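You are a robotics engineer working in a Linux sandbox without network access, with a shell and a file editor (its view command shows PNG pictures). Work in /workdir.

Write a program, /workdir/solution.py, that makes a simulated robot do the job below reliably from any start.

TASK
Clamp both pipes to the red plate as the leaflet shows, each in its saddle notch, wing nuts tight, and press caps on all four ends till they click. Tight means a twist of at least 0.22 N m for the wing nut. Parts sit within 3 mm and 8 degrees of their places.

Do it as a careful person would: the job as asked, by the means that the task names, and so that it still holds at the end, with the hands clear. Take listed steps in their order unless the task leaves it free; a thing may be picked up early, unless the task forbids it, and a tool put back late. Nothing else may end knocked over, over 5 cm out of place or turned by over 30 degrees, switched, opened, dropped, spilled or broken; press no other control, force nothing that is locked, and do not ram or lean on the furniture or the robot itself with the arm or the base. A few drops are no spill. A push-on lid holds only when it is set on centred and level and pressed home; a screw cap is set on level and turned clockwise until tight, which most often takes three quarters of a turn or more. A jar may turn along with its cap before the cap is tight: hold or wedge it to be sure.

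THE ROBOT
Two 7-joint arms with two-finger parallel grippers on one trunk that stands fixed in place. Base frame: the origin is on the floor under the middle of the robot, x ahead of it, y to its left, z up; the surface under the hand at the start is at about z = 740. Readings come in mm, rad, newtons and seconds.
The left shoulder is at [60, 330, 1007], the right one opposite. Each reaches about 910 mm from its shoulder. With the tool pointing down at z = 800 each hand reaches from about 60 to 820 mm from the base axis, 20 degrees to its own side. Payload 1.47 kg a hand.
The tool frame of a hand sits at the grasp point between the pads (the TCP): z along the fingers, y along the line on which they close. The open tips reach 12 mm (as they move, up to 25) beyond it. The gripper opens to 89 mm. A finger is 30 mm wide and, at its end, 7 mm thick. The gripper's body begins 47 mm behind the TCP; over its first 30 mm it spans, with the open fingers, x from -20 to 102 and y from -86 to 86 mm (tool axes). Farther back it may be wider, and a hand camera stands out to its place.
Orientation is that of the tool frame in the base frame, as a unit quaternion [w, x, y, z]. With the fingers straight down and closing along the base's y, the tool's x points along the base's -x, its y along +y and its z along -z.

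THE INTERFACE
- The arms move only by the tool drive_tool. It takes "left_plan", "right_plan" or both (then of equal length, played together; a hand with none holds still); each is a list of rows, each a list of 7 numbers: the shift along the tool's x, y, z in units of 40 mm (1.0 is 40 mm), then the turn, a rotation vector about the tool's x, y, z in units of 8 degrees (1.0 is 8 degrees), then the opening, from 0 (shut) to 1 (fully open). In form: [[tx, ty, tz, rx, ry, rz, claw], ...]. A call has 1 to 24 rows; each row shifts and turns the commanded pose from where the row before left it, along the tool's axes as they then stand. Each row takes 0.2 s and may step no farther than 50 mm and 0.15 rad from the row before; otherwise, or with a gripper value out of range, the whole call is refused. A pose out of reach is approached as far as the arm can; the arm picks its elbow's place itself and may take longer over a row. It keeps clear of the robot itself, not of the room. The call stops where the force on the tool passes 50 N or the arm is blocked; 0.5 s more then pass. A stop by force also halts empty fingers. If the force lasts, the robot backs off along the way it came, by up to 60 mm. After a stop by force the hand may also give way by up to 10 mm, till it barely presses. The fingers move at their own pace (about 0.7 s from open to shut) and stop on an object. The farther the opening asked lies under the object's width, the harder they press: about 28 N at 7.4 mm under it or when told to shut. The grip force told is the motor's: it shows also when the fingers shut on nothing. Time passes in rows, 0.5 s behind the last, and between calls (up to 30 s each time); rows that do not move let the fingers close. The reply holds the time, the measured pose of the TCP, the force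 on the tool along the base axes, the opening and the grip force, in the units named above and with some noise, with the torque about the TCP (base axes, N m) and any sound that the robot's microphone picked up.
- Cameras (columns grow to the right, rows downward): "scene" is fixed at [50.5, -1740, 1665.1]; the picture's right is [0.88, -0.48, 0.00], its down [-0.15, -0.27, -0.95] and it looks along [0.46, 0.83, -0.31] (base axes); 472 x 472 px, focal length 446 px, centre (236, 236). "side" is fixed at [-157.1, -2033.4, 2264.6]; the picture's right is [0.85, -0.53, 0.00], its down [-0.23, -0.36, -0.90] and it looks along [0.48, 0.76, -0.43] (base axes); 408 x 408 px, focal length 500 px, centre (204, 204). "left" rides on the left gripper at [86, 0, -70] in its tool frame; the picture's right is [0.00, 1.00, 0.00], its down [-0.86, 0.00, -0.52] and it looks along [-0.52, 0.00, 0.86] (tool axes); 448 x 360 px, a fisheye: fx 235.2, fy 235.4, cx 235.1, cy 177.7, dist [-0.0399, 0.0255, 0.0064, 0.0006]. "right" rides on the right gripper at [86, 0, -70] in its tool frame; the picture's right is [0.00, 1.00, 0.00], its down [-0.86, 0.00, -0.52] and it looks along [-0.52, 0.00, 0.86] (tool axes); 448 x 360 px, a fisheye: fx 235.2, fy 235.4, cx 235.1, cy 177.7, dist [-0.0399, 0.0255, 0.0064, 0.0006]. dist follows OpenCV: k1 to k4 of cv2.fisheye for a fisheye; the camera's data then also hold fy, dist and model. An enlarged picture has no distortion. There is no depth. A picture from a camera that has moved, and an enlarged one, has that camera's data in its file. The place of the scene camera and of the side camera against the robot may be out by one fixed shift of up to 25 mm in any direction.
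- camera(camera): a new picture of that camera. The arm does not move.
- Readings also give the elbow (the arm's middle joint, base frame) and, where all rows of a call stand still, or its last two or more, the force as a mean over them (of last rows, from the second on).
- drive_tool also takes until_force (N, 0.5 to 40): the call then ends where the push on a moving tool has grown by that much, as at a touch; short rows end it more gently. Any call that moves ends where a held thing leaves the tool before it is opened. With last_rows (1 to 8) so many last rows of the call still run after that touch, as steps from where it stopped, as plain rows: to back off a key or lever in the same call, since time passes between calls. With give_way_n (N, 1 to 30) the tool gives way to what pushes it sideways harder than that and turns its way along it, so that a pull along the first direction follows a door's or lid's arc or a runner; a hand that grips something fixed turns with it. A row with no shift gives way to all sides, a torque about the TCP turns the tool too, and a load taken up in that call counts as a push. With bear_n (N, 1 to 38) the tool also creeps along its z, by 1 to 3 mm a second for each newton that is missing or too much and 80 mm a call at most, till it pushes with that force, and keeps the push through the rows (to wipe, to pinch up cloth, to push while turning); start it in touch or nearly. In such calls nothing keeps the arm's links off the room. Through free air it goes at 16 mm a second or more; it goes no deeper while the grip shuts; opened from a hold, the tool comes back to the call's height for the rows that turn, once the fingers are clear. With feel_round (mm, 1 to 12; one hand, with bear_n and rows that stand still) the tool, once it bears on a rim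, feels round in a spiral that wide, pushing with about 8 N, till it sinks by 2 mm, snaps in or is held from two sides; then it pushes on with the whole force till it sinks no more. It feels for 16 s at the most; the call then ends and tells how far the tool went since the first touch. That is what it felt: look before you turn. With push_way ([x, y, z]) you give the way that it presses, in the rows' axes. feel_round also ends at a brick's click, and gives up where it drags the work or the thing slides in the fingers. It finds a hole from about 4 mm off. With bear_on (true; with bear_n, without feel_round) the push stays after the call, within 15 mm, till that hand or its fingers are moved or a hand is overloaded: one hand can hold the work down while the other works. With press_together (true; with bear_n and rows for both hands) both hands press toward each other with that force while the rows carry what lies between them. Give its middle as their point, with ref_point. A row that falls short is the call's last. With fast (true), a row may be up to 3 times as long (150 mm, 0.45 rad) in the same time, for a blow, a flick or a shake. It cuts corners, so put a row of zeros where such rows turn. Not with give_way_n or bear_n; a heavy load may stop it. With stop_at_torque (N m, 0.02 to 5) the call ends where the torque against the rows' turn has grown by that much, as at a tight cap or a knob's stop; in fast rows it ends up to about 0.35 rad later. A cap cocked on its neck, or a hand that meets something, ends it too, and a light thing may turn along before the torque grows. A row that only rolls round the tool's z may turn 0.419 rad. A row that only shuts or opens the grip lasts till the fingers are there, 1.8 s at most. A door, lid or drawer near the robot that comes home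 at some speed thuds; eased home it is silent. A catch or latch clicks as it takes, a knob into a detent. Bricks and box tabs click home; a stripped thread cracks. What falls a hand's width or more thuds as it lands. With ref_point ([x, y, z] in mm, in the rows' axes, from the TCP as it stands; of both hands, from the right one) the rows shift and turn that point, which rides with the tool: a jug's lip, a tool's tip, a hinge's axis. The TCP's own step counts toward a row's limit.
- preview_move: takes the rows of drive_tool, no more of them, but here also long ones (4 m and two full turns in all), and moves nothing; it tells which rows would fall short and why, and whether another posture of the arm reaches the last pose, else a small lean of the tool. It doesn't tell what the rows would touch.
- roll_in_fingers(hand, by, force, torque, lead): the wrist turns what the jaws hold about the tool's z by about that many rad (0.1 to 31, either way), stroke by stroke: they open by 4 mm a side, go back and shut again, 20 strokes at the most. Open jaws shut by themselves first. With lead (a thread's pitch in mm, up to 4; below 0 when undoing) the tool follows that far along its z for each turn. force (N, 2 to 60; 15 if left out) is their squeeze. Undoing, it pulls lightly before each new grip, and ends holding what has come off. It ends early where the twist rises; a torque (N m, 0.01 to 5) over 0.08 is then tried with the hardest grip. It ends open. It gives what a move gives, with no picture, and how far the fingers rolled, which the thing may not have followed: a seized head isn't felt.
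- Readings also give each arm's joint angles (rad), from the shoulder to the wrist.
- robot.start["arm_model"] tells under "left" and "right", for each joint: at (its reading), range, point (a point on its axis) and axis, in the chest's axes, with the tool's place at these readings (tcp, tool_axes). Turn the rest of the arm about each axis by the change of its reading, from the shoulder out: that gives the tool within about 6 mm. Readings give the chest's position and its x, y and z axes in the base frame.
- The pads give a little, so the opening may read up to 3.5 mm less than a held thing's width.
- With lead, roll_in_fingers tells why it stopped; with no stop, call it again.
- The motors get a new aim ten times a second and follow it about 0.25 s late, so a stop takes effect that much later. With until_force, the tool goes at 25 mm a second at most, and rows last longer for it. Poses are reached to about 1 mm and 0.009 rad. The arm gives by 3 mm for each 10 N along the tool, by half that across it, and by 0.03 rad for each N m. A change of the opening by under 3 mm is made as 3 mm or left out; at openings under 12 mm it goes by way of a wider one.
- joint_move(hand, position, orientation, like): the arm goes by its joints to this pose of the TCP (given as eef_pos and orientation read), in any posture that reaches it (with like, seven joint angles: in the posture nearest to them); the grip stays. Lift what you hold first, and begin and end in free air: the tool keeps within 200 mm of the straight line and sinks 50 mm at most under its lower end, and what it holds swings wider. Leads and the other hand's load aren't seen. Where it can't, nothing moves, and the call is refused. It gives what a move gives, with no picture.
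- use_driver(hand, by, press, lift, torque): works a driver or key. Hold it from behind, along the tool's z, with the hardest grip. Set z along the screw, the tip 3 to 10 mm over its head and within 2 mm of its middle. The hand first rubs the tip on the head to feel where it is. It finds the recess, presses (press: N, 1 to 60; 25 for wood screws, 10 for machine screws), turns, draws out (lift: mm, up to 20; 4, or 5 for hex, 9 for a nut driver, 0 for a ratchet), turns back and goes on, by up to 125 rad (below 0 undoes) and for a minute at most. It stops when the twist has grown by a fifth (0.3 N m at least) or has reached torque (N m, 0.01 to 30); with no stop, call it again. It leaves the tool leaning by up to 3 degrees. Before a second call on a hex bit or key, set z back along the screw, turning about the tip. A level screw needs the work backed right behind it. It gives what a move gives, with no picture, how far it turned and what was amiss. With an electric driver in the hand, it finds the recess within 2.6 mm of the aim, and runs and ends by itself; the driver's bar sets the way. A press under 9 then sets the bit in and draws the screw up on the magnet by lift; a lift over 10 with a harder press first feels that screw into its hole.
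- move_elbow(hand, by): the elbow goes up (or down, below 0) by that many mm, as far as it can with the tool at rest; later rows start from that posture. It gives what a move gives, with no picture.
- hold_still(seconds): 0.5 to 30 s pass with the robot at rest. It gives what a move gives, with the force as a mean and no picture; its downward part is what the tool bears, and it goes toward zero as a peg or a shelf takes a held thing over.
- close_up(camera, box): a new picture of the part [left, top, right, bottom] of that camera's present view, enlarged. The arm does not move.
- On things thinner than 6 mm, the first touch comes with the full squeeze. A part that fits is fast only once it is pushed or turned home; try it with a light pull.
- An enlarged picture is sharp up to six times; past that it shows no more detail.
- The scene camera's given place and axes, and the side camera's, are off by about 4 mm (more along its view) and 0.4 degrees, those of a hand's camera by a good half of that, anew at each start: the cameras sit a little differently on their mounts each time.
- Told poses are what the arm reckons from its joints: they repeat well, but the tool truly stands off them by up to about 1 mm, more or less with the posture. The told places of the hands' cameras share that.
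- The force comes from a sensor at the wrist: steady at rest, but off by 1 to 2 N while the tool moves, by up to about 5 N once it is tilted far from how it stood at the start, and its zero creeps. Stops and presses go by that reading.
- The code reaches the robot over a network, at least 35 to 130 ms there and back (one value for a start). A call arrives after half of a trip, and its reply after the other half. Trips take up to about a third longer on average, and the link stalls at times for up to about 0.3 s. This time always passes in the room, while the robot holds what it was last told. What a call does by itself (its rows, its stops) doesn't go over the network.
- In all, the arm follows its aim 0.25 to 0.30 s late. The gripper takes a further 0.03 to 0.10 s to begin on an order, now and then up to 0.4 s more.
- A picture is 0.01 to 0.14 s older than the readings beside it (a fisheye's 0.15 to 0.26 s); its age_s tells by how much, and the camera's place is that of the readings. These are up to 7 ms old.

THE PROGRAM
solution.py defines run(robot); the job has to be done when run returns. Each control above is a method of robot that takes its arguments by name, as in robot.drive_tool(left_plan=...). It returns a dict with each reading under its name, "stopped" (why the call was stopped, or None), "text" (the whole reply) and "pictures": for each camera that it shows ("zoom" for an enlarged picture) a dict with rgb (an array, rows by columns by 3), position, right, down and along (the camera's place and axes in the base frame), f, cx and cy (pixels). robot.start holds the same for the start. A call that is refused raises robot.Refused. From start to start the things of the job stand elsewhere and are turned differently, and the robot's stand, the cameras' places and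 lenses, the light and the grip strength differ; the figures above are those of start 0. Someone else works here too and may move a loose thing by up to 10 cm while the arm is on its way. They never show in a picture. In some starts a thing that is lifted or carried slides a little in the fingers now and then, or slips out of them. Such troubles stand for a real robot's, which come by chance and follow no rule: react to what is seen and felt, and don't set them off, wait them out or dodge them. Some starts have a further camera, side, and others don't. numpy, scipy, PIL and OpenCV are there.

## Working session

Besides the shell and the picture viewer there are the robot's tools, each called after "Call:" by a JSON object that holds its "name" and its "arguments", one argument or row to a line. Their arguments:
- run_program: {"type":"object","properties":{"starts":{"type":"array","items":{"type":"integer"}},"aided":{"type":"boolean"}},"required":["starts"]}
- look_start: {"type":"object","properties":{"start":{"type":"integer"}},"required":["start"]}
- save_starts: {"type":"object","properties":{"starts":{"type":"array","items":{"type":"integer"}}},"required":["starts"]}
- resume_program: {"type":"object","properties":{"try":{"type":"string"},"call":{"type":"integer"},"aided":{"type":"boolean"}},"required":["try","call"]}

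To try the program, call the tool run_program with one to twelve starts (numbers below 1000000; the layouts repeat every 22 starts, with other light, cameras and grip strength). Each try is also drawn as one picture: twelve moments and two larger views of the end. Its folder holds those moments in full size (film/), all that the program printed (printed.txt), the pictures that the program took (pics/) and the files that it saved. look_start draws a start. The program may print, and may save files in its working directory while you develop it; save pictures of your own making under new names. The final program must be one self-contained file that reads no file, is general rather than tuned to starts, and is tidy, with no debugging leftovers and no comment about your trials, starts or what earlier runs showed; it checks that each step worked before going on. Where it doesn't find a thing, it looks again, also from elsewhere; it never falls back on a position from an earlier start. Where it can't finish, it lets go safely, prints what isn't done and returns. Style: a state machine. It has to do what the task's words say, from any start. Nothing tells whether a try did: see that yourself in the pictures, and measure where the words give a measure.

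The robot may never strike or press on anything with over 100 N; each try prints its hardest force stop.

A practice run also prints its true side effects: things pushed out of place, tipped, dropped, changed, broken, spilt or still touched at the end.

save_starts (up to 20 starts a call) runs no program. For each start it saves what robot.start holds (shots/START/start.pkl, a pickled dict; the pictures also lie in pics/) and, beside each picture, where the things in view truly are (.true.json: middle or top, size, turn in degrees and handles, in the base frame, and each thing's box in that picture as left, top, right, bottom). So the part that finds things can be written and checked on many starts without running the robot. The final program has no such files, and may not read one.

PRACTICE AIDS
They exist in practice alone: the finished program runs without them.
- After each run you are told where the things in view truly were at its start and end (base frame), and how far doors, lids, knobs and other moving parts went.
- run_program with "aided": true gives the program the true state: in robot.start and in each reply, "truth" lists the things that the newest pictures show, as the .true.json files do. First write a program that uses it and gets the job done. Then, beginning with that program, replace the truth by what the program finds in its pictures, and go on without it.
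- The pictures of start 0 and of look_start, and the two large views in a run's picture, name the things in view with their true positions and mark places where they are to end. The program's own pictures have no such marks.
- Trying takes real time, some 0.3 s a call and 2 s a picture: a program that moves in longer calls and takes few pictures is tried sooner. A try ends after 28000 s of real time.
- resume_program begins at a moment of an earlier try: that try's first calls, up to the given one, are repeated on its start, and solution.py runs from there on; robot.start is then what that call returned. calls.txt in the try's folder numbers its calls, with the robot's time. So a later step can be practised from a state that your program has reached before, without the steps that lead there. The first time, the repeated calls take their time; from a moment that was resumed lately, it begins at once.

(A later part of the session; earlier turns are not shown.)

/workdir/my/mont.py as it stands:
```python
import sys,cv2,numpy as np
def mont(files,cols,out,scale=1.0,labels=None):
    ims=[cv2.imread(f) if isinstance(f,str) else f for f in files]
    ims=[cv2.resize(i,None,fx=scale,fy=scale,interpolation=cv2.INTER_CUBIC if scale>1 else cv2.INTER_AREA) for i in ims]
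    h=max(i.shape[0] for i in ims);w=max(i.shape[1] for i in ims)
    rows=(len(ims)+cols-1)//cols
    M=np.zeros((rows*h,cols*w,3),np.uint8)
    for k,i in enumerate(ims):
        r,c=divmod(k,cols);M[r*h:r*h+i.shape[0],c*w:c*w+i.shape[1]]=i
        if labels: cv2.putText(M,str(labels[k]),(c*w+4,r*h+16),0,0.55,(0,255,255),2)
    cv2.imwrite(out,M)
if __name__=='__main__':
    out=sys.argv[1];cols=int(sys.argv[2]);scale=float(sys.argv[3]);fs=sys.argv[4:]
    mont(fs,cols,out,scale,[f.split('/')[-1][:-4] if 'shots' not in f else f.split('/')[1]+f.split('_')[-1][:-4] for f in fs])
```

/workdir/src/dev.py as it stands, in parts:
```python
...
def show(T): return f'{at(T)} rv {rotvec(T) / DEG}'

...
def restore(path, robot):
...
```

```bash
cd /workdir; cat src/g_job.py; cat src/dev.py; cat src/off.py src/t.py src/t2.py src/x5.py
```

```text
# ---------------------------------------------------------------- the job

ON_A_LEVEL = (6, 6, 1, 1e-6, 1e-6, 0.15)
IN_THE_FINGERS = (4, 0.3, 4, 0.005, 0.1, 0.005)


class Job:
    """The state machine. Each state is a method that returns the name of the next one."""

    def __init__(self, robot):
        self.robot = robot
        self.bench = Bench(robot)
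        self.steps = [Step(NUT, None)] * 2 + STEPS
        self.surveys = 0
        self.troubles = 0
        self.part = None    # the part that is being worked on
        self.move = None    # what is being done with it
        self.held = None    # its pose in the tool's frame, while it is in the fingers
        self.width = 0.0

    @property
    def arm(self):
        return self.move.holds[0].arm

    def run(self):
        state = 'set_up'
        while state != 'end':
            state = self.advance(state)

    def advance(self, state):
        try:
            return getattr(self, state)()
        except (Trouble, self.robot.Refused) as trouble:
            print(f'{state}: {trouble}')
            self.troubles += 1
            return 'recover' if self.troubles < 6 else 'end'

    # ---- finding and taking a part

    def set_up(self):
        bench = self.bench
        for arm in bench.arms:
            arm.unwind()
        bench.acquaint(bench.left)
        bench.left.move(bench.left.home)
        bench.left.unwind()
        bench.acquaint(bench.right)
        bench.locate_leaflet(bench.right)
        return 'survey'

    def survey(self):
        self.bench.survey(self.surveys)
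        self.surveys += 1
        return 'choose'

    def choose(self):
        if not self.steps:
            return 'end'
        bench, (kind, place) = self.bench, self.steps[0]
        target = at(bench.plate if place is None else bench.plate @ place)
        parts = sorted(bench.parts(kind), key=lambda part: (not part.view, norm(part.middle - target)))
        if place is None:
            parts = [nut for nut in parts if not NUT.stands(nut.pose)]
        if not parts:
            raise Trouble(f'no {kind.name} was found')
        for self.part in parts:
            self.move = choose_move(bench, self.part, place)
            if self.move:
                return 'take' if self.part.view and self.part.view.arm is self.arm else 'inspect'
            if not self.part.view:
                return 'inspect'
        raise Trouble(f'no grip on the {kind.name} was found')

    def inspect(self):
        """Look at the part from close above, with the arm that is to take it."""
        bench, kind, middle = self.bench, self.part.kind, self.part.middle
        arm = self.arm if self.move else bench.left if middle[1] > 0 else bench.right
        bench.notice(bench.overlook(arm, middle + (kind.view_ahead, 0, 0), kind.view_height), close=True)
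        part = min(bench.loose, key=lambda part: norm(part.middle - middle), default=None)
        if part is None or part.kind is not kind or norm(part.middle - middle) > 25:
            raise Trouble(f'the {kind.name} is not where it was')
        view = arm.zoom(corners(kind.marks, part.pose))
        part.pose, support = fit(kind.marks, [view], part.pose, ON_A_LEVEL)
        if kind is CAP and part.pose[0, 0] < 0:
            part.pose = part.pose @ turn(z=np.pi)
        if support < 0.3:
            raise Trouble(f'the {kind.name} does not look like one from close by')
        part.view = view
        return 'choose'

    def take(self):
        bench, part, kind = self.bench, self.part, self.part.kind
        bench.call(self.arm)
        for hold in self.move.holds:
            arm, grip = hold.arm, grip_of(hold, part)
            bench.travel(arm, raised(grip.tool, 36), opening=grip.width + hold.slack)
            if arm is self.arm:
                self.look_again(arm)
            tool = arm.plate @ inv(self.arm.plate) @ grip_of(hold, part).tool
            arm.move(raised(tool, 24))
            if arm.feel((0, 0, -24), 7, 4) > 2:
                raise Trouble(f'the fingers met something beside the {kind.name}')
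            arm.grip(max(0.0, grip.width - 12))
            if not arm.holds(grip.width):
                raise Trouble(f'the fingers closed to {arm.opening:.0f} mm and do not hold the {kind.name}')
        self.arm.partner = self.move.holds[1].arm if len(self.move.holds) > 1 else None
        self.held, self.width = inv(self.arm.aim) @ part.pose, self.arm.opening
        bench.loose.remove(part)
        return self.move.state

    def look_again(self, arm):
        """With the fingers just over the part: it must still be there, and two views now fix its pose."""
        part, kind = self.part, self.part.kind
        view = arm.zoom(corners(kind.marks, part.pose))
        pose, support = fit(kind.marks, [view], part.pose, ON_A_LEVEL, (4, 2, 1))
        if support < 0.3 or gap(pose, part.pose)[0] > 4:
            raise Trouble(f'the {kind.name} has been moved')
        part.pose, _ = fit(kind.marks, [part.view, view], part.pose, (3, 3, 2, 1e-6, 1e-6, 0.1), (3, 1.5, 1))

    # ---- with a part in the fingers

    def bring(self, pose):
        """Carry the part to a pose in free air and see how it sits in the fingers there."""
        arm, kind = self.arm, self.part.kind
        arm.move(raised(arm.aim, 20), step=10)
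        self.bench.travel(arm, pose @ inv(self.held), carry(self.held, kind.cloud[::10]))
        self.examine()

    def examine(self):
        arm, kind = self.arm, self.part.kind
        if not all(each.holds(self.width) for each in filter(None, (arm, arm.partner))):
            raise Trouble(f'the {kind.name} has slipped out of the fingers')
        view = arm.zoom(corners(kind.marks, arm.aim @ self.held))
        pose, support = fit(kind.marks, [view], view.tool @ self.held, IN_THE_FINGERS, (4, 2, 1, 1), view.tool)
        dev_note('held', kind.name, inv(view.tool) @ pose, self.held, support)
        if support > 0.35:
            self.held = inv(view.tool) @ pose

    def put(self, pose, step=10.0):
        self.arm.move(pose @ inv(self.held), step=step)

    def let_go(self):
        """Open the fingers, draw them up, and return the pose in which the part was left."""
        arms, pose = list(filter(None, (self.arm, self.arm.partner))), self.arm.aim @ self.held
        self.held = self.arm.partner = None
        for arm in arms:
            arm.grip(self.width + 9)
        for arm in arms:
            arm.move(raised(arm.aim, 45), step=15)
        return pose

    def set_down(self):
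        bench, part, goal = self.bench, self.part, self.move.goal
        self.bring(raised(goal, 25))
        goal = self.arm.aim @ self.held
        drop = corners(part.kind.shapes, goal)[:, 2].min() - corners(part.kind.shapes, self.move.goal)[:, 2].min()
        self.put(raised(goal, 4 - drop))
        dev_note('left', self.arm.feel((0, 0, -6), 2.5, 1))
        pose = self.let_go()
        if part.kind is NUT and NUT.stands(pose):
            pose = shift(*at(pose)[:2], bench.table) @ turn(z=heading(pose))
        bench.loose.append(Part(part.kind, pose))
        if self.steps[0].place is None:
            self.steps.pop(0)
        return 'choose'

    def slide(self):
        self.put(raised(self.move.goal, 1.5), 6)
        self.put(self.move.goal)
        self.bench.loose.append(Part(self.part.kind, self.let_go()))
        return 'choose'

    def slip_on(self):
        """Lower a saddle or a cover over its stud."""
        arm, goal = self.arm, self.move.goal
        height = STUD_TOP - at(self.steps[0].place)[2]
        self.bring(raised(goal, height + 10))
        self.put(raised(goal, height + 2))
        left = arm.feel((0, 0, -9), 4, 1)
        dev_note('enter', left, arm.reading('contact_force'))
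        if left > 2:
            arm.follow([arm.aim] * 3, bear_n=10, feel_round=3)
            dev_note(arm.reply['text'][:400])
            arm.aim = arm.measured()
        depth = at(arm.aim @ self.held)[2] - at(goal)[2]
        left = arm.feel((0, 0, -depth - 3), 9, 4)
        dev_note('seat', left - 3, arm.reading('contact_force'))
        if left > 6:
            raise Trouble(f'the {self.part.kind.name} sticks {left - 3:.0f} mm above its seat')
        self.let_go()
        return 'check'

    def lay_pipe(self):
        arm, goal = self.arm, self.move.goal
        self.bring(raised(goal, 50))
        self.put(raised(goal, 14))
        left = arm.feel((0, 0, -18), 7, 2)
        dev_note('seat', left - 4, arm.reading('contact_force'), arm.reading('ft_torque'))
        self.let_go()
        return 'check'

    def check(self):
        bench, arm, kind, goal = self.bench, self.arm, self.part.kind, self.move.goal
        middle = corners(kind.marks, goal).mean(axis=0)
        bench.overlook(arm, middle + (kind.view_ahead, 0, 0), kind.view_height + 40)
        pose, support = fit(kind.marks, [arm.zoom(corners(kind.marks, goal))], goal, ON_A_LEVEL)
        distance, angle = gap(pose, goal)
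        dev_note('check', kind.name, pose, goal, support)
        if support < 0.3 or distance > 2.5 or angle > 5 * DEG:
            raise Trouble(f'the {kind.name} is not in its place')
        bench.mounted.append(Part(kind, goal))
        self.steps.pop(0)
        self.troubles = 0
        return 'choose'

    def recover(self):
        if self.held is not None:
            return 'end'
        for arm in self.bench.arms:
            if not arm.parked:
                arm.grip(min(FULL_OPENING, arm.opening + 9))
        return 'survey'


def run(robot):
    Job(robot).run()


# ================================================================ DEV ONLY
import pickle, time
np.set_printoptions(precision=2, suppress=True, linewidth=170)
TILES = []
_align = align
def tile(view, items, label=''):
    im = np.ascontiguousarray(view.rgb[:, :, ::-1])
    for shape, seen in items:
        p, n = silhouette(view, shape, seen)
        ok = view.shows(carry(view.pose @ seen, p), 0.7) if shape.colour != 'dark' else np.ones(len(p), bool)
        for q, o in zip(view.pixels(carry(seen, p)), ok):
            cv2.circle(im, tuple(np.round(q * 4).astype(int)), 3, (255, 0, 255) if o else (255, 128, 0), -1, cv2.LINE_AA, 2)
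    cv2.putText(im, f'{len(TILES)} {label}', (3, 15), 0, 0.5, (0, 255, 255), 1)
    TILES.append(im)
def align(sightings, placing, slack, reaches):
    x, s = _align(sightings, placing, slack, reaches)
    by = {}
    for (v, sh), seen in zip(sightings, placing(x)):
        by.setdefault(id(v), (v, []))[1].append((sh, seen))
    for v, items in by.values():
        tile(v, items, f'{s:.2f}')
    return x, s
def flush(cols=5, per=20, s=0.8):
    for k in range(0, len(TILES), per):
        ims = [cv2.resize(i, None, fx=s, fy=s, interpolation=cv2.INTER_AREA) for i in TILES[k:k + per]]
        w = int(449 * s) + 1
        M = np.zeros((((len(ims) + cols - 1) // cols) * w, cols * w, 3), np.uint8)
        for j, i in enumerate(ims):
            r, c = divmod(j, cols); i = i[:w, :w]; M[r * w:r * w + i.shape[0], c * w:c * w + i.shape[1]] = i
        cv2.imwrite(f'tiles{k // per:02d}.png', M)
class Counter:
    def __init__(s, robot): s.robot = robot; s.n = 0; s.start = robot.start; s.Refused = robot.Refused
    def __getattr__(s, k):
        f = getattr(s.robot, k)
        def g(**kw):
            s.n += 1; r = f(**kw); s.last = r; return r
        return g
def snap(robot, cam, point, half, label=''):
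    c = robot.start['pictures'][cam]; d = np.asarray(point) - c['position']
    u = c['cx'] + c['f'] * (d @ c['right']) / (d @ c['along']); v = c['cy'] + c['f'] * (d @ c['down']) / (d @ c['along'])
    a = max(25, half * c['f'] / norm(d))
    im = robot.close_up(camera=cam, box=[int(max(0, u - a)), int(max(0, v - a)), int(u + a), int(v + a)])['pictures']['zoom']['rgb'][:, :, ::-1].copy()
    cv2.putText(im, f'{len(TILES)} {label}', (3, 15), 0, 0.5, (0, 255, 255), 1); TILES.append(im)
def ft(arm, label=''):
    arm.rest(0.6); r = arm.reply
    print(label, 'F', np.array(r.get(arm.name + '_mean force', r[arm.name + '_contact_force'])), 'T', np.array(r[arm.name + '_ft_torque']).round(3).tolist(), 'w', arm.opening, 'g', r[arm.name + '_grasp_force'], 'p', at(arm.measured()))
def show(T): return f'{at(T)} rv {rotvec(T) / DEG}'

import io
def _classes(): return {k: v for k, v in globals().items() if isinstance(v, (type, Kind)) and getattr(v, '__module__', None) == Trouble.__module__}
def dump(obj, path, robot):
    names = {id(v): k for k, v in _classes().items()}; names[id(robot)] = 'robot'
    memo = {}; table = []
    def enc(o):
        if id(o) in names: return ('@g', names[id(o)])
        if isinstance(o, tuple) and hasattr(o, '_fields'): return ('@n', type(o).__name__, [enc(v) for v in o])
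        if isinstance(o, (list, tuple, set)): return ('@l', type(o).__name__, [enc(v) for v in o])
        if isinstance(o, dict): return ('@d', [(enc(k), enc(v)) for k, v in o.items() if k != 'pictures'])
        if id(type(o)) in names:
            if id(o) not in memo:
                memo[id(o)] = len(table); table.append(None)
                table[memo[id(o)]] = (type(o).__name__, {k: enc({} if k == 'layers' else v) for k, v in o.__dict__.items()})
            return ('@o', memo[id(o)])
        return ('@v', o)
    root = enc(obj); pickle.dump((root, table), open(path, 'wb'))
def restore(path, robot):
    root, table = pickle.load(open(path, 'rb')); G = globals(); objs = [object.__new__(G[n]) for n, _ in table]
    def dec(e):
        if e[0] == '@g': return robot if e[1] == 'robot' else G[e[1]]
        if e[0] == '@n': return G[e[1]](*[dec(v) for v in e[2]])
        if e[0] == '@l': return {'list': list, 'tuple': tuple, 'set': set}[e[1]](dec(v) for v in e[2])
        if e[0] == '@d': return {dec(k): dec(v) for k, v in e[1]}
        if e[0] == '@o': return objs[e[1]]
        return e[1]
    for o, (_, d) in zip(objs, table): o.__dict__.update({k: dec(v) for k, v in d.items()})
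    return dec(root)
COL = {'lower saddle': (255, 0, 0), 'upper saddle': (255, 255, 0), 'inner pipe': (255, 0, 255), 'outer pipe': (255, 0, 255), 'cover plate': (0, 0, 255), 'wing nut': (0, 255, 0), 'cap': (255, 255, 255)}
def drawn(bench, v):
    im = np.ascontiguousarray(v.rgb[:, :, ::-1])
    for part in bench.loose:
        for sh in part.kind.shapes:
            p, n = silhouette(v, sh, inv(v.pose) @ part.pose)
            for q in v.project(carry(part.pose, p)): cv2.circle(im, tuple(np.round(q).astype(int)), 1, COL[part.kind.name], -1)
    for q in v.project(bench.leaflet[::7]): cv2.circle(im, tuple(np.round(q).astype(int)), 0, (0, 128, 255), -1)
    return im

import traceback
def guarded(body):
    def run(robot):
        robot = Counter(robot)
        try: body(robot)
        except Exception as e:
            tb = traceback.extract_tb(e.__traceback__); print('EXC', type(e).__name__, str(e)[:200], [f'{f.name}:{f.lineno}' for f in tb[-4:]])
        finally: flush(**FLUSH)
    return run
FLUSH = {}

def dev_note(*items):
    out = []; mats = [i for i in items if isinstance(i, np.ndarray) and i.shape == (4, 4)]
    for i in items:
        if isinstance(i, np.ndarray) and i.shape == (4, 4):
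            if i is mats[0]: out.append(f'd {at(i) - at(mats[1])} r {rotvec(i @ inv(mats[1])) / DEG}' if len(mats) > 1 else show(i))
        elif isinstance(i, float): out.append(f'{i:.2f}')
        else: out.append(str(i))
    print('   ', ' '.join(out))
def drive(robot, job=None, state='set_up', stop=lambda job, state: False):
    job = job or Job(robot); k = 0
    while state != 'end' and not stop(job, state):
        if state in ('choose',) or state not in ('set_up', 'survey', 'inspect', 'take', 'recover'):
            dump((job, state), f'job{robot.n + BASE[0]:04d}.pkl', robot)
        if state not in ('choose', 'inspect', 'check'):
            extra = ''
            if state == 'take': extra = f"{job.part.kind.name} {at(job.part.pose).round()} {[(h.arm.name[0], h.index, h.slack, round(float(h.cost), 1)) for h in job.move.holds]} > {job.move.state} {at(job.move.goal).round()}"
            print(f'[{robot.n + BASE[0]} t{len(TILES)}] {state} {extra}')
        state = job.advance(state)
    dump((job, state), f'job{robot.n + BASE[0]:04d}.pkl', robot)
    print('STOP', robot.n + BASE[0], state, 'steps left', len(job.steps))
    return job
BASE = [0]
def resumed(robot, run, call):
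    BASE[0] = call
    return restore(f'/workdir/runs/{run}/job{call:04d}.pkl', robot)
import glob,json,sys,os
sys.path.insert(0,'/workdir/my')
from mont import mont
for f in sorted(glob.glob('/workdir/src/[a-z]_*.py'))+['/workdir/src/dev.py']: exec(compile(open(f).read(),f,'exec'))
def load(path):
    c=json.load(open(path[:-4]+'.json'));c={k:(np.array(v) if isinstance(v,list) else v) for k,v in c.items()}
    c['rgb']=cv2.imread(path)[:,:,::-1].copy();return c
class Fake:
    opening=88.9;mount=MOUNT;grey=np.full(3,110,np.float32);plate=None
    def __init__(s,**k): s.__dict__.update(k)
    @property
    def table(s): return at(s.plate)[2]-PLATE_HEIGHT
exec(open('off.py').read())
for s in [int(a) for a in sys.argv[1:]]:
    b,views=restore(f'/workdir/runs/014_start{s}/bench.pkl',None)
    b.loose=[];t=time.time()
    for v in views[1:]: b.notice(v)
    out=[f'{s} {[len(b.parts(k)) for k in KINDS]} {time.time()-t:.0f}s']
    for step in [Step(NUT,None)]*2+STEPS:
        for it in range(3):
            t=time.time()
            cands=[p for p in b.parts(step.kind) if step.place is not None or not NUT.stands(p.pose)]
            part=min(cands or b.parts(step.kind),key=lambda p:norm(p.middle-(at(b.plate@step.place) if step.place is not None else at(b.plate))))
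            if step.kind is CAP and part.pose[0,0]<0: part.pose=part.pose@turn(z=np.pi)
            m=choose_move(b,part,step.place)
            if m is None: out.append(f'{step.kind.name[:3]}:NONE');b.loose.remove(part);break
            out.append(f"{step.kind.name[:3]}:{''.join(h.arm.name[0].upper()+str(h.index)+'c%.0f'%h.cost for h in m.holds)}"+('' if m.state not in('set_down','slide') else f'>{m.state[:2]}{at(m.goal)[:2].round().astype(int).tolist()}')+(f'({time.time()-t:.0f}s)' if time.time()-t>3 else ''))
            if m.state in('set_down','slide'):
                part.pose=m.goal
                if step.kind is NUT and m.goal[2,2]>.8: part.pose=shift(*at(m.goal)[:2],b.table)
                if step.place is None: break
            else:
                b.loose.remove(part);b.mounted.append(Part(step.kind,m.goal));break
    print(' '.join(out))
exec(open('off.py').read())
def get(s):
    b,views=restore(f'/workdir/runs/014_start{s}/bench.pkl',None)
    b.loose=[]
    for v in views[1:]: b.notice(v)
    return b,views
ims=[]
for s,k in ((2,COVER),(7,COVER),(4,LOWER),(6,LOWER),(17,NUT)):
    b,views=get(s)
    for p in b.parts(k):
        ob=b.obstacles(p)
        print(s,at(p.pose),round(heading(p.pose)/DEG),[(round(clearance(g.tool,g.width+7,ob),1),round(min(a.strain(g.tool) for a in b.arms),1)) for g in k.grips(p.pose)][:8], len(b.free_spots(p,55)))
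    ims+=[drawn(b,views[i])[:260] for i in ((2,3) if k is COVER else (6,7) if k is LOWER else (1,5))]
mont(ims,4,'/workdir/my/a.png')
@guarded
def run(robot):
    drive(robot, stop=lambda job, state: state == 'choose' and job.steps[0].kind is NUT and job.steps[0].place is not None)
```

```bash
cd /workdir; ls runs; ls runs/015_start0; ls runs/015_start0/pics | wc -l; cat runs/015_start0/printed.txt | tail -50; ls my
```

```text
001_start0
003_start0
004_start0
005_start0
006_start0
007_start0
008_start0
008_start1
008_start5
009_start0
009_start1
009_start17
009_start19
010_start0
010_start1
010_start17
010_start19
011_start0
012_start0
013_start0
013_start1
013_start10
013_start11
013_start2
013_start3
013_start4
013_start5
013_start6
013_start7
013_start8
013_start9
014_start0
014_start10
014_start13
014_start17
014_start19
014_start2
014_start3
014_start4
014_start6
014_start7
014_start8
014_start9
015_start0
015_start1
015_start3
calls.txt
film
film.png
job0064.pkl
job0069.pkl
job0095.pkl
job0098.pkl
job0119.pkl
job0125.pkl
job0130.pkl
job0137.pkl
job0140.pkl
job0145.pkl
job0152.pkl
job0155.pkl
job0160.pkl
job0163.pkl
pics
printed.txt
solution.py
tiles00.png
tiles01.png
120
[0 t0] set_up 
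[45 t14] survey 
[69 t15] take wing nut [498.  73. 749.] [('r', 1, 14, 7.4)] > set_down [392. -37. 749.]
take: the fingers closed to 16 mm and do not hold the wing nut
[75 t18] recover 
[76 t18] survey 
[98 t19] take wing nut [503.  69. 749.] [('l', 5, 14, 5.8)] > set_down [392. -20. 749.]
take: the wing nut has been moved
[100 t20] recover 
[101 t20] survey 
[125 t21] take wing nut [496. -11. 749.] [('l', 3, 14, 4.0)] > set_down [392. -20. 749.]
[130 t24] set_down 
    held wing nut d [-0.15 -0.09  0.49] r [-0.16  0.13 -0.02] 0.99
    left 0.92
[140 t26] take wing nut [425.  43. 750.] [('l', 6, 14, 0.0)] > set_down [448.  13. 745.]
[145 t29] set_down 
    held wing nut d [-0.87  0.02  2.49] r [ 0.1   2.12 -0.14] 1.00
    left -0.41
[155 t31] take lower saddle [450. 391. 741.] [('l', 3, 14, 0.0)] > slip_on [560.  86. 770.]
[160 t34] slip_on 
slip_on: the left arm fell short by 20 mm and 0 degrees
[163 t34] recover 
STOP 163 end steps left 14
a.png
b.png
c.png
cal0.npy
cal1.py
cal2.py
cal3.npy
cal3.py
cal4.npy
cal4.py
col.py
e1.py
e2.py
e3.py
e4.py
e5.py
fit.py
g1.py
g2.py
g3.py
g4.py
g5.py
geo.py
lay.png
lay.py
lib.py
mk.sh
mont.py
t.py
```

View /workdir/start0/pics/000_scene.png

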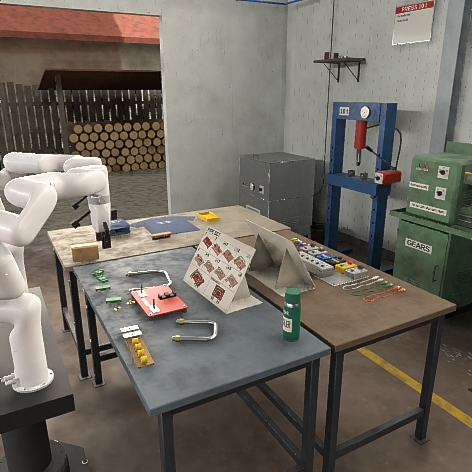

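View /workdir/runs/015_start0/film.png

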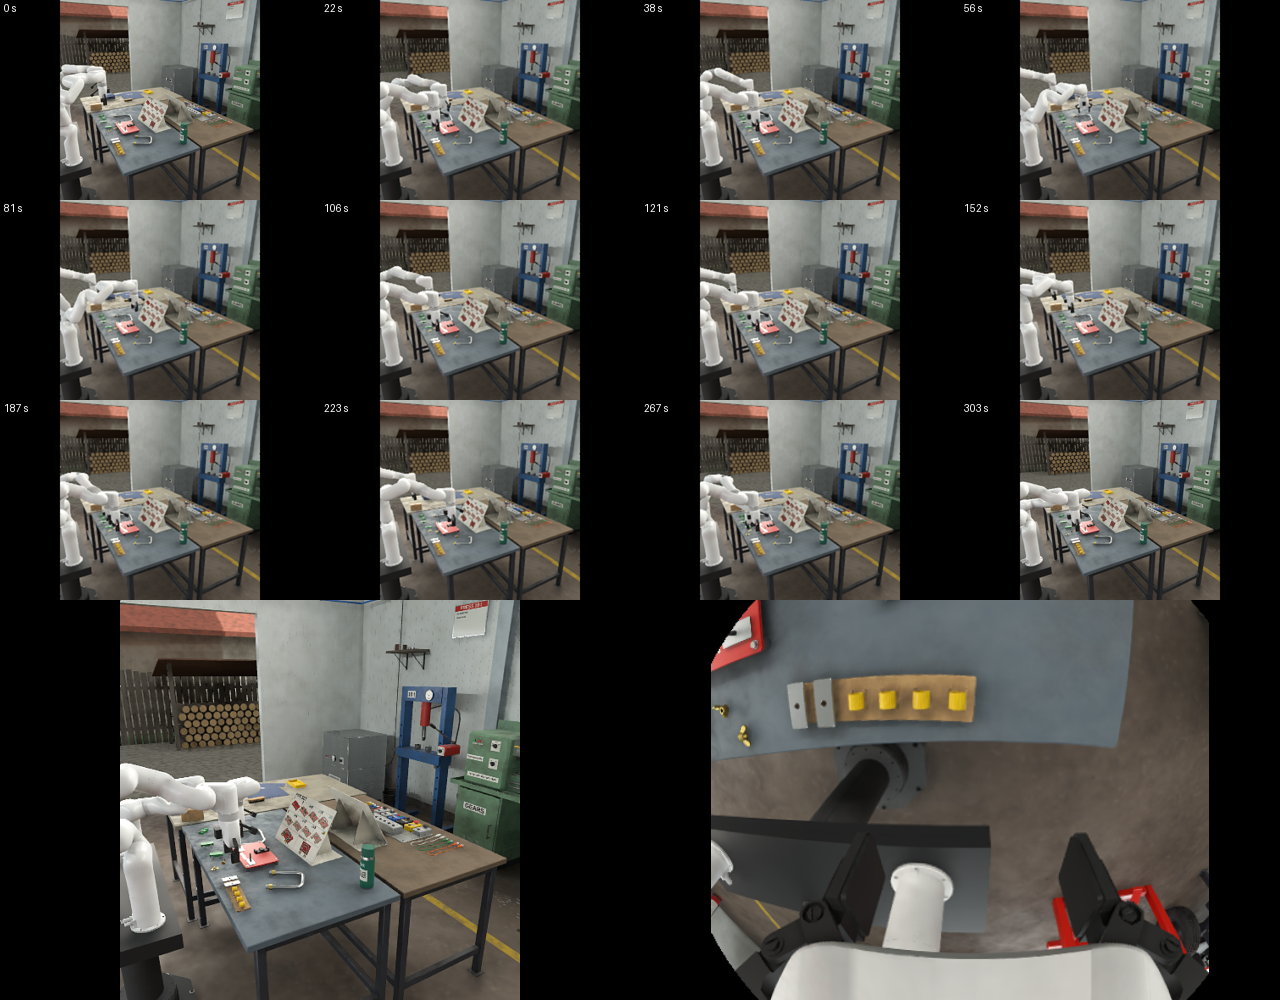

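```bash
cd /workdir; cat runs/015_start1/printed.txt runs/015_start3/printed.txt; tail -40 runs/015_start0/calls.txt | cut -c1-260
```

```text
[0 t0] set_up 
[41 t14] survey 
[63 t15] take wing nut [450. -28. 749.] [('l', 6, 14, 1.5)] > set_down [398. -57. 745.]
[69 t18] set_down 
    held wing nut d [-0.77 -0.12  0.98] r [-0.17  2.68  0.2 ] 1.00
    left 0.00
[80 t20] take wing nut [ 334. -122.  750.] [('l', 6, 14, 0.0)] > set_down [ 339. -115.  745.]
[85 t23] set_down 
    held wing nut d [-1.15  0.01  1.4 ] r [ 0.21  3.   -0.26] 1.00
set_down: the left arm fell short by 20 mm and 0 degrees
[90 t24] recover 
STOP 90 end steps left 15
[0 t0] set_up 
[40 t14] survey 
[63 t15] take wing nut [366. -91. 750.] [('l', 6, 14, 0.0)] > set_down [ 358. -105.  745.]
[69 t18] set_down 
    held wing nut d [-1.44 -0.09  0.85] r [-0.14  2.21  0.17] 1.00
    left 0.00
[81 t20] take wing nut [323.  33. 749.] [('l', 6, 14, 1.6)] > set_down [553. 460. 745.]
[87 t23] set_down 
    held wing nut d [-0.74 -0.05  0.93] r [-0.07  2.32  0.06] 1.00
set_down: the left arm fell short by 17 mm and 1 degrees
[94 t24] recover 
STOP 94 end steps left 15
124 237.4 s camera
125 238.2 s close_up
126 242.5 s drive_tool
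127 242.5 s close_up
128 243.8 s drive_tool
129 245.8 s drive_tool
130 247.1 s drive_tool
131 248.7 s drive_tool
132 251.7 s drive_tool
133 251.8 s close_up
134 253.4 s drive_tool
135 255.5 s drive_tool
136 256.6 s drive_tool
137 258.4 s drive_tool
138 262.0 s drive_tool
139 262.0 s camera
140 262.6 s close_up
141 267.2 s drive_tool
142 267.2 s close_up
143 268.5 s drive_tool
144 270.5 s drive_tool
145 271.6 s drive_tool
146 273.2 s drive_tool
147 277.5 s drive_tool
148 277.5 s close_up
149 279.0 s drive_tool
150 281.5 s drive_tool
151 282.5 s drive_tool
152 284.3 s drive_tool
153 289.2 s drive_tool
154 289.3 s camera
155 289.8 s close_up
156 292.3 s drive_tool
157 292.3 s close_up
158 293.6 s drive_tool
159 295.7 s drive_tool
160 296.9 s drive_tool
161 298.5 s drive_tool
162 302.1 s drive_tool
163 303.1 s hold_still
```

```bash
cd /workdir/src; cat > t3.py <<'E'
exec(open('off.py').read())
for r,c in (('015_start0',163),('015_start1',90),('015_start3',94),('015_start0',160),('015_start0',155),('015_start1',85)):
    job,state=restore(f'/workdir/runs/{r}/job{c:04d}.pkl',None)
    a=job.bench.left
    print(r,c,state,show(a.aim)); print(a.reply['text'][:900]); print()
E
python3 t3.py
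```

```text
015_start0 163 end [556.9  93.4 865.7] rv [179.66   0.36   0.  ]
t: 303.1
left_eef_pos: [556.9, 93.4, 865.7]
left_orientation: [0.003, 1.0, 0.002, 0.0]
left_contact_force: [0.1, -0.3, -0.5]
left_mean force: [0.03, -0.21, -0.35]
left_ft_torque: [0.04, 0.01, -0.02]
left_width: 67.9
left_grasp_force: 27.5
left_joint angles: [0.857, 1.351, -1.513, 0.941, -1.777, -1.653, 3.06]
left_elbow: [287.0, 148.0, 1067.9]
right_eef_pos: [379.8, -429.9, 1000.0]
right_orientation: [0.0, 1.0, 0.0, 0.001]
right_contact_force: [0.0, 0.1, 0.1]
right_mean force: [-0.02, 0.12, 0.14]
right_ft_torque: [-0.01, 0.01, 0.0]
right_width: 88.5
right_grasp_force: 0.1
right_joint angles: [-0.117, -0.489, -0.157, 2.402, -0.079, 1.225, -0.23]
right_elbow: [-31.9, -327.0, 1289.9]
chest position: [0.0, 0.0, 1006.8]
chest axes: [[1.0, 0.0, 0.0], [0.0, 1.0, 0.0], [0.0, 0.0, 1.0]]

015_start1 90 end [ 336.1 -108.5  796.2] rv [114.44 -63.42  72.57]
t: 163.3
left_eef_pos: [336.1, -108.5, 796.2]
left_orientation: [0.262, 0.738, -0.409, 0.468]
left_contact_force: [0.1, -0.2, -1.4]
left_mean force: [0.15, -0.29, -1.5]
left_ft_torque: [-0.1, -0.08, -0.03]
left_width: 38.7
left_grasp_force: 27.6
left_joint angles: [2.363, 0.953, -1.155, 2.503, 3.053, 0.85, -2.161]
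left_elbow: [-85.0, 120.0, 1160.2]
right_eef_pos: [379.9, -430.0, 1000.0]
right_orientation: [0.0, 1.0, 0.0, -0.001]
right_contact_force: [-0.1, -0.5, -0.1]
right_mean force: [-0.01, -0.43, -0.1]
right_ft_torque: [0.08, -0.02, 0.0]
right_width: 88.8
right_grasp_force: 0.0
right_joint angles: [-0.086, -0.489, -0.185, 2.398, -0.093, 1.229, -0.216]
right_elbow: [-33.0, -332.1, 1290.0]
chest position: [-0.0, 0.0, 1007.1]
chest axes: [[1.0, 0.0, 0.0], [0.0, 1.0, 0.0], [0.0, 0.0, 1.0]]

015_start3 94 end [549.1 458.4 791.9] rv [-145.05  -18.48  -91.17]
t: 169.9
left_eef_pos: [549.1, 458.4, 791.9]
left_orientation: [-0.067, 0.84, 0.107, 0.528]
left_contact_force: [-0.3, -0.1, 0.3]
left_mean force: [-0.28, -0.14, 0.42]
left_ft_torque: [-0.06, -0.02, -0.07]
left_width: 38.9
left_grasp_force: 27.7
left_joint angles: [1.229, -1.567, -1.951, 2.548, -3.053, 0.897, 1.489]
left_elbow: [7.9, 622.2, 989.0]
right_eef_pos: [380.0, -429.7, 1000.1]
right_orientation: [0.002, 1.0, -0.001, 0.001]
right_contact_force: [0.2, -0.2, -0.1]
right_mean force: [0.21, -0.3, -0.02]
right_ft_torque: [0.04, 0.02, 0.0]
right_width: 88.7
right_grasp_force: 0.1
right_joint angles: [-0.108, -0.492, -0.164, 2.403, -0.086, 1.223, -0.22]
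right_elbow: [-33.2, -328.9, 1290.1]
chest position: [-0.1, -0.0, 1007.0]
chest axes: [[1.0, 0.0, 0.0], [0.0, 1.0, 0.0], [0.0, 0.0, 1.0]]

015_start0 160 slip_on [449.79 390.78 763.26] rv [178.67  21.84  -0.  ]
t: 296.9
left_eef_pos: [450.9, 389.8, 762.5]
left_orientation: [0.0, 0.993, 0.119, -0.001]
left_contact_force: [0.0, 0.0, 0.3]
left_mean force: [-0.02, -0.08, 0.1]
left_ft_torque: [-0.01, 0.0, 0.0]
left_width: 67.9
left_grasp_force: 28.0
left_joint angles: [0.41, 0.679, -0.785, 1.974, -2.456, -0.778, 2.602]
left_elbow: [269.9, 279.1, 1212.0]
right_eef_pos: [379.8, -429.9, 1000.0]
right_orientation: [0.0, 1.0, 0.0, 0.001]
right_contact_force: [-0.2, 0.1, -0.1]
right_mean force: [-0.07, 0.08, -0.01]
right_ft_torque: [-0.01, -0.03, -0.01]
right_width: 88.5
right_grasp_force: 0.0
right_joint angles: [-0.117, -0.489, -0.157, 2.402, -0.079, 1.225, -0.23]
right_elbow: [-32.0, -327.2, 1290.0]
left joints allow a turn about the tool's z of: [6.109, -0.873]
chest position: [0.0, 0.0, 1006.8]
chest axes: [[1.0, 0.0, 0.0], [0.0, 1.0, 0.0], [0.0, 0.0, 1.0]]

015_start0 155 choose [388.71 391.36 841.68] rv [-179.98   -0.1     0.08]
t: 289.2
left_eef_pos: [389.3, 390.9, 840.9]
left_orientation: [-0.001, 1.0, 0.0, -0.002]
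left_contact_force: [-0.1, -0.1, -0.1]
left_mean force: [0.29, -0.28, -0.62]
left_ft_torque: [0.01, 0.0, -0.01]
left_width: 88.9
left_grasp_force: 0.1
left_joint angles: [0.26, 0.258, -0.515, 2.149, -2.964, -0.778, 2.775]
left_elbow: [181.1, 324.1, 1279.0]
right_eef_pos: [379.8, -430.0, 1000.0]
right_orientation: [0.0, 1.0, 0.0, 0.001]
right_contact_force: [0.0, 0.1, 0.1]
right_mean force: [-0.03, 0.18, 0.03]
right_ft_torque: [-0.01, 0.0, 0.0]
right_width: 88.5
right_grasp_force: 0.0
right_joint angles: [-0.117, -0.489, -0.157, 2.402, -0.079, 1.225, -0.23]
right_elbow: [-32.0, -327.2, 1290.0]
left joints allow a turn about the tool's z of: [5.934, -1.222]
chest position: [0.0, 0.0, 1006.8]
chest axes: [[1.0, 0.0, 0.0], [0.0, 1.0, 0.0], [0.0, 0.0, 1.0]]

015_start1 85 set_down [ 352.66 -129.71  766.93] rv [-176.58   34.93    0.  ]
t: 154.9
left_eef_pos: [353.7, -129.4, 765.9]
left_orientation: [0.001, 0.981, -0.194, -0.001]
left_contact_force: [-0.2, 0.5, 0.3]
left_mean force: [-0.35, 0.39, 0.02]
left_ft_torque: [-0.05, -0.04, -0.01]
left_width: 38.7
left_grasp_force: 27.9
left_joint angles: [1.742, 0.75, -0.831, 1.885, 0.742, 0.846, 0.129]
left_elbow: [60.2, 101.1, 1196.9]
right_eef_pos: [380.0, -430.0, 1000.0]
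right_orientation: [0.0, 1.0, 0.0, -0.001]
right_contact_force: [0.1, -0.3, 0.0]
right_mean force: [0.22, -0.34, 0.06]
right_ft_torque: [0.04, 0.03, 0.01]
right_width: 88.8
right_grasp_force: 0.0
right_joint angles: [-0.086, -0.489, -0.185, 2.398, -0.093, 1.229, -0.216]
right_elbow: [-33.0, -332.1, 1290.0]
left joints allow a turn about the tool's z of: [4.363, -3.142]
chest position: [-0.0, 0.0, 1007.1]
chest axes: [[1.0, 0.0, 0.0], [0.0, 1.0, 0.0], [0.0, 0.0, 1.0]]
```

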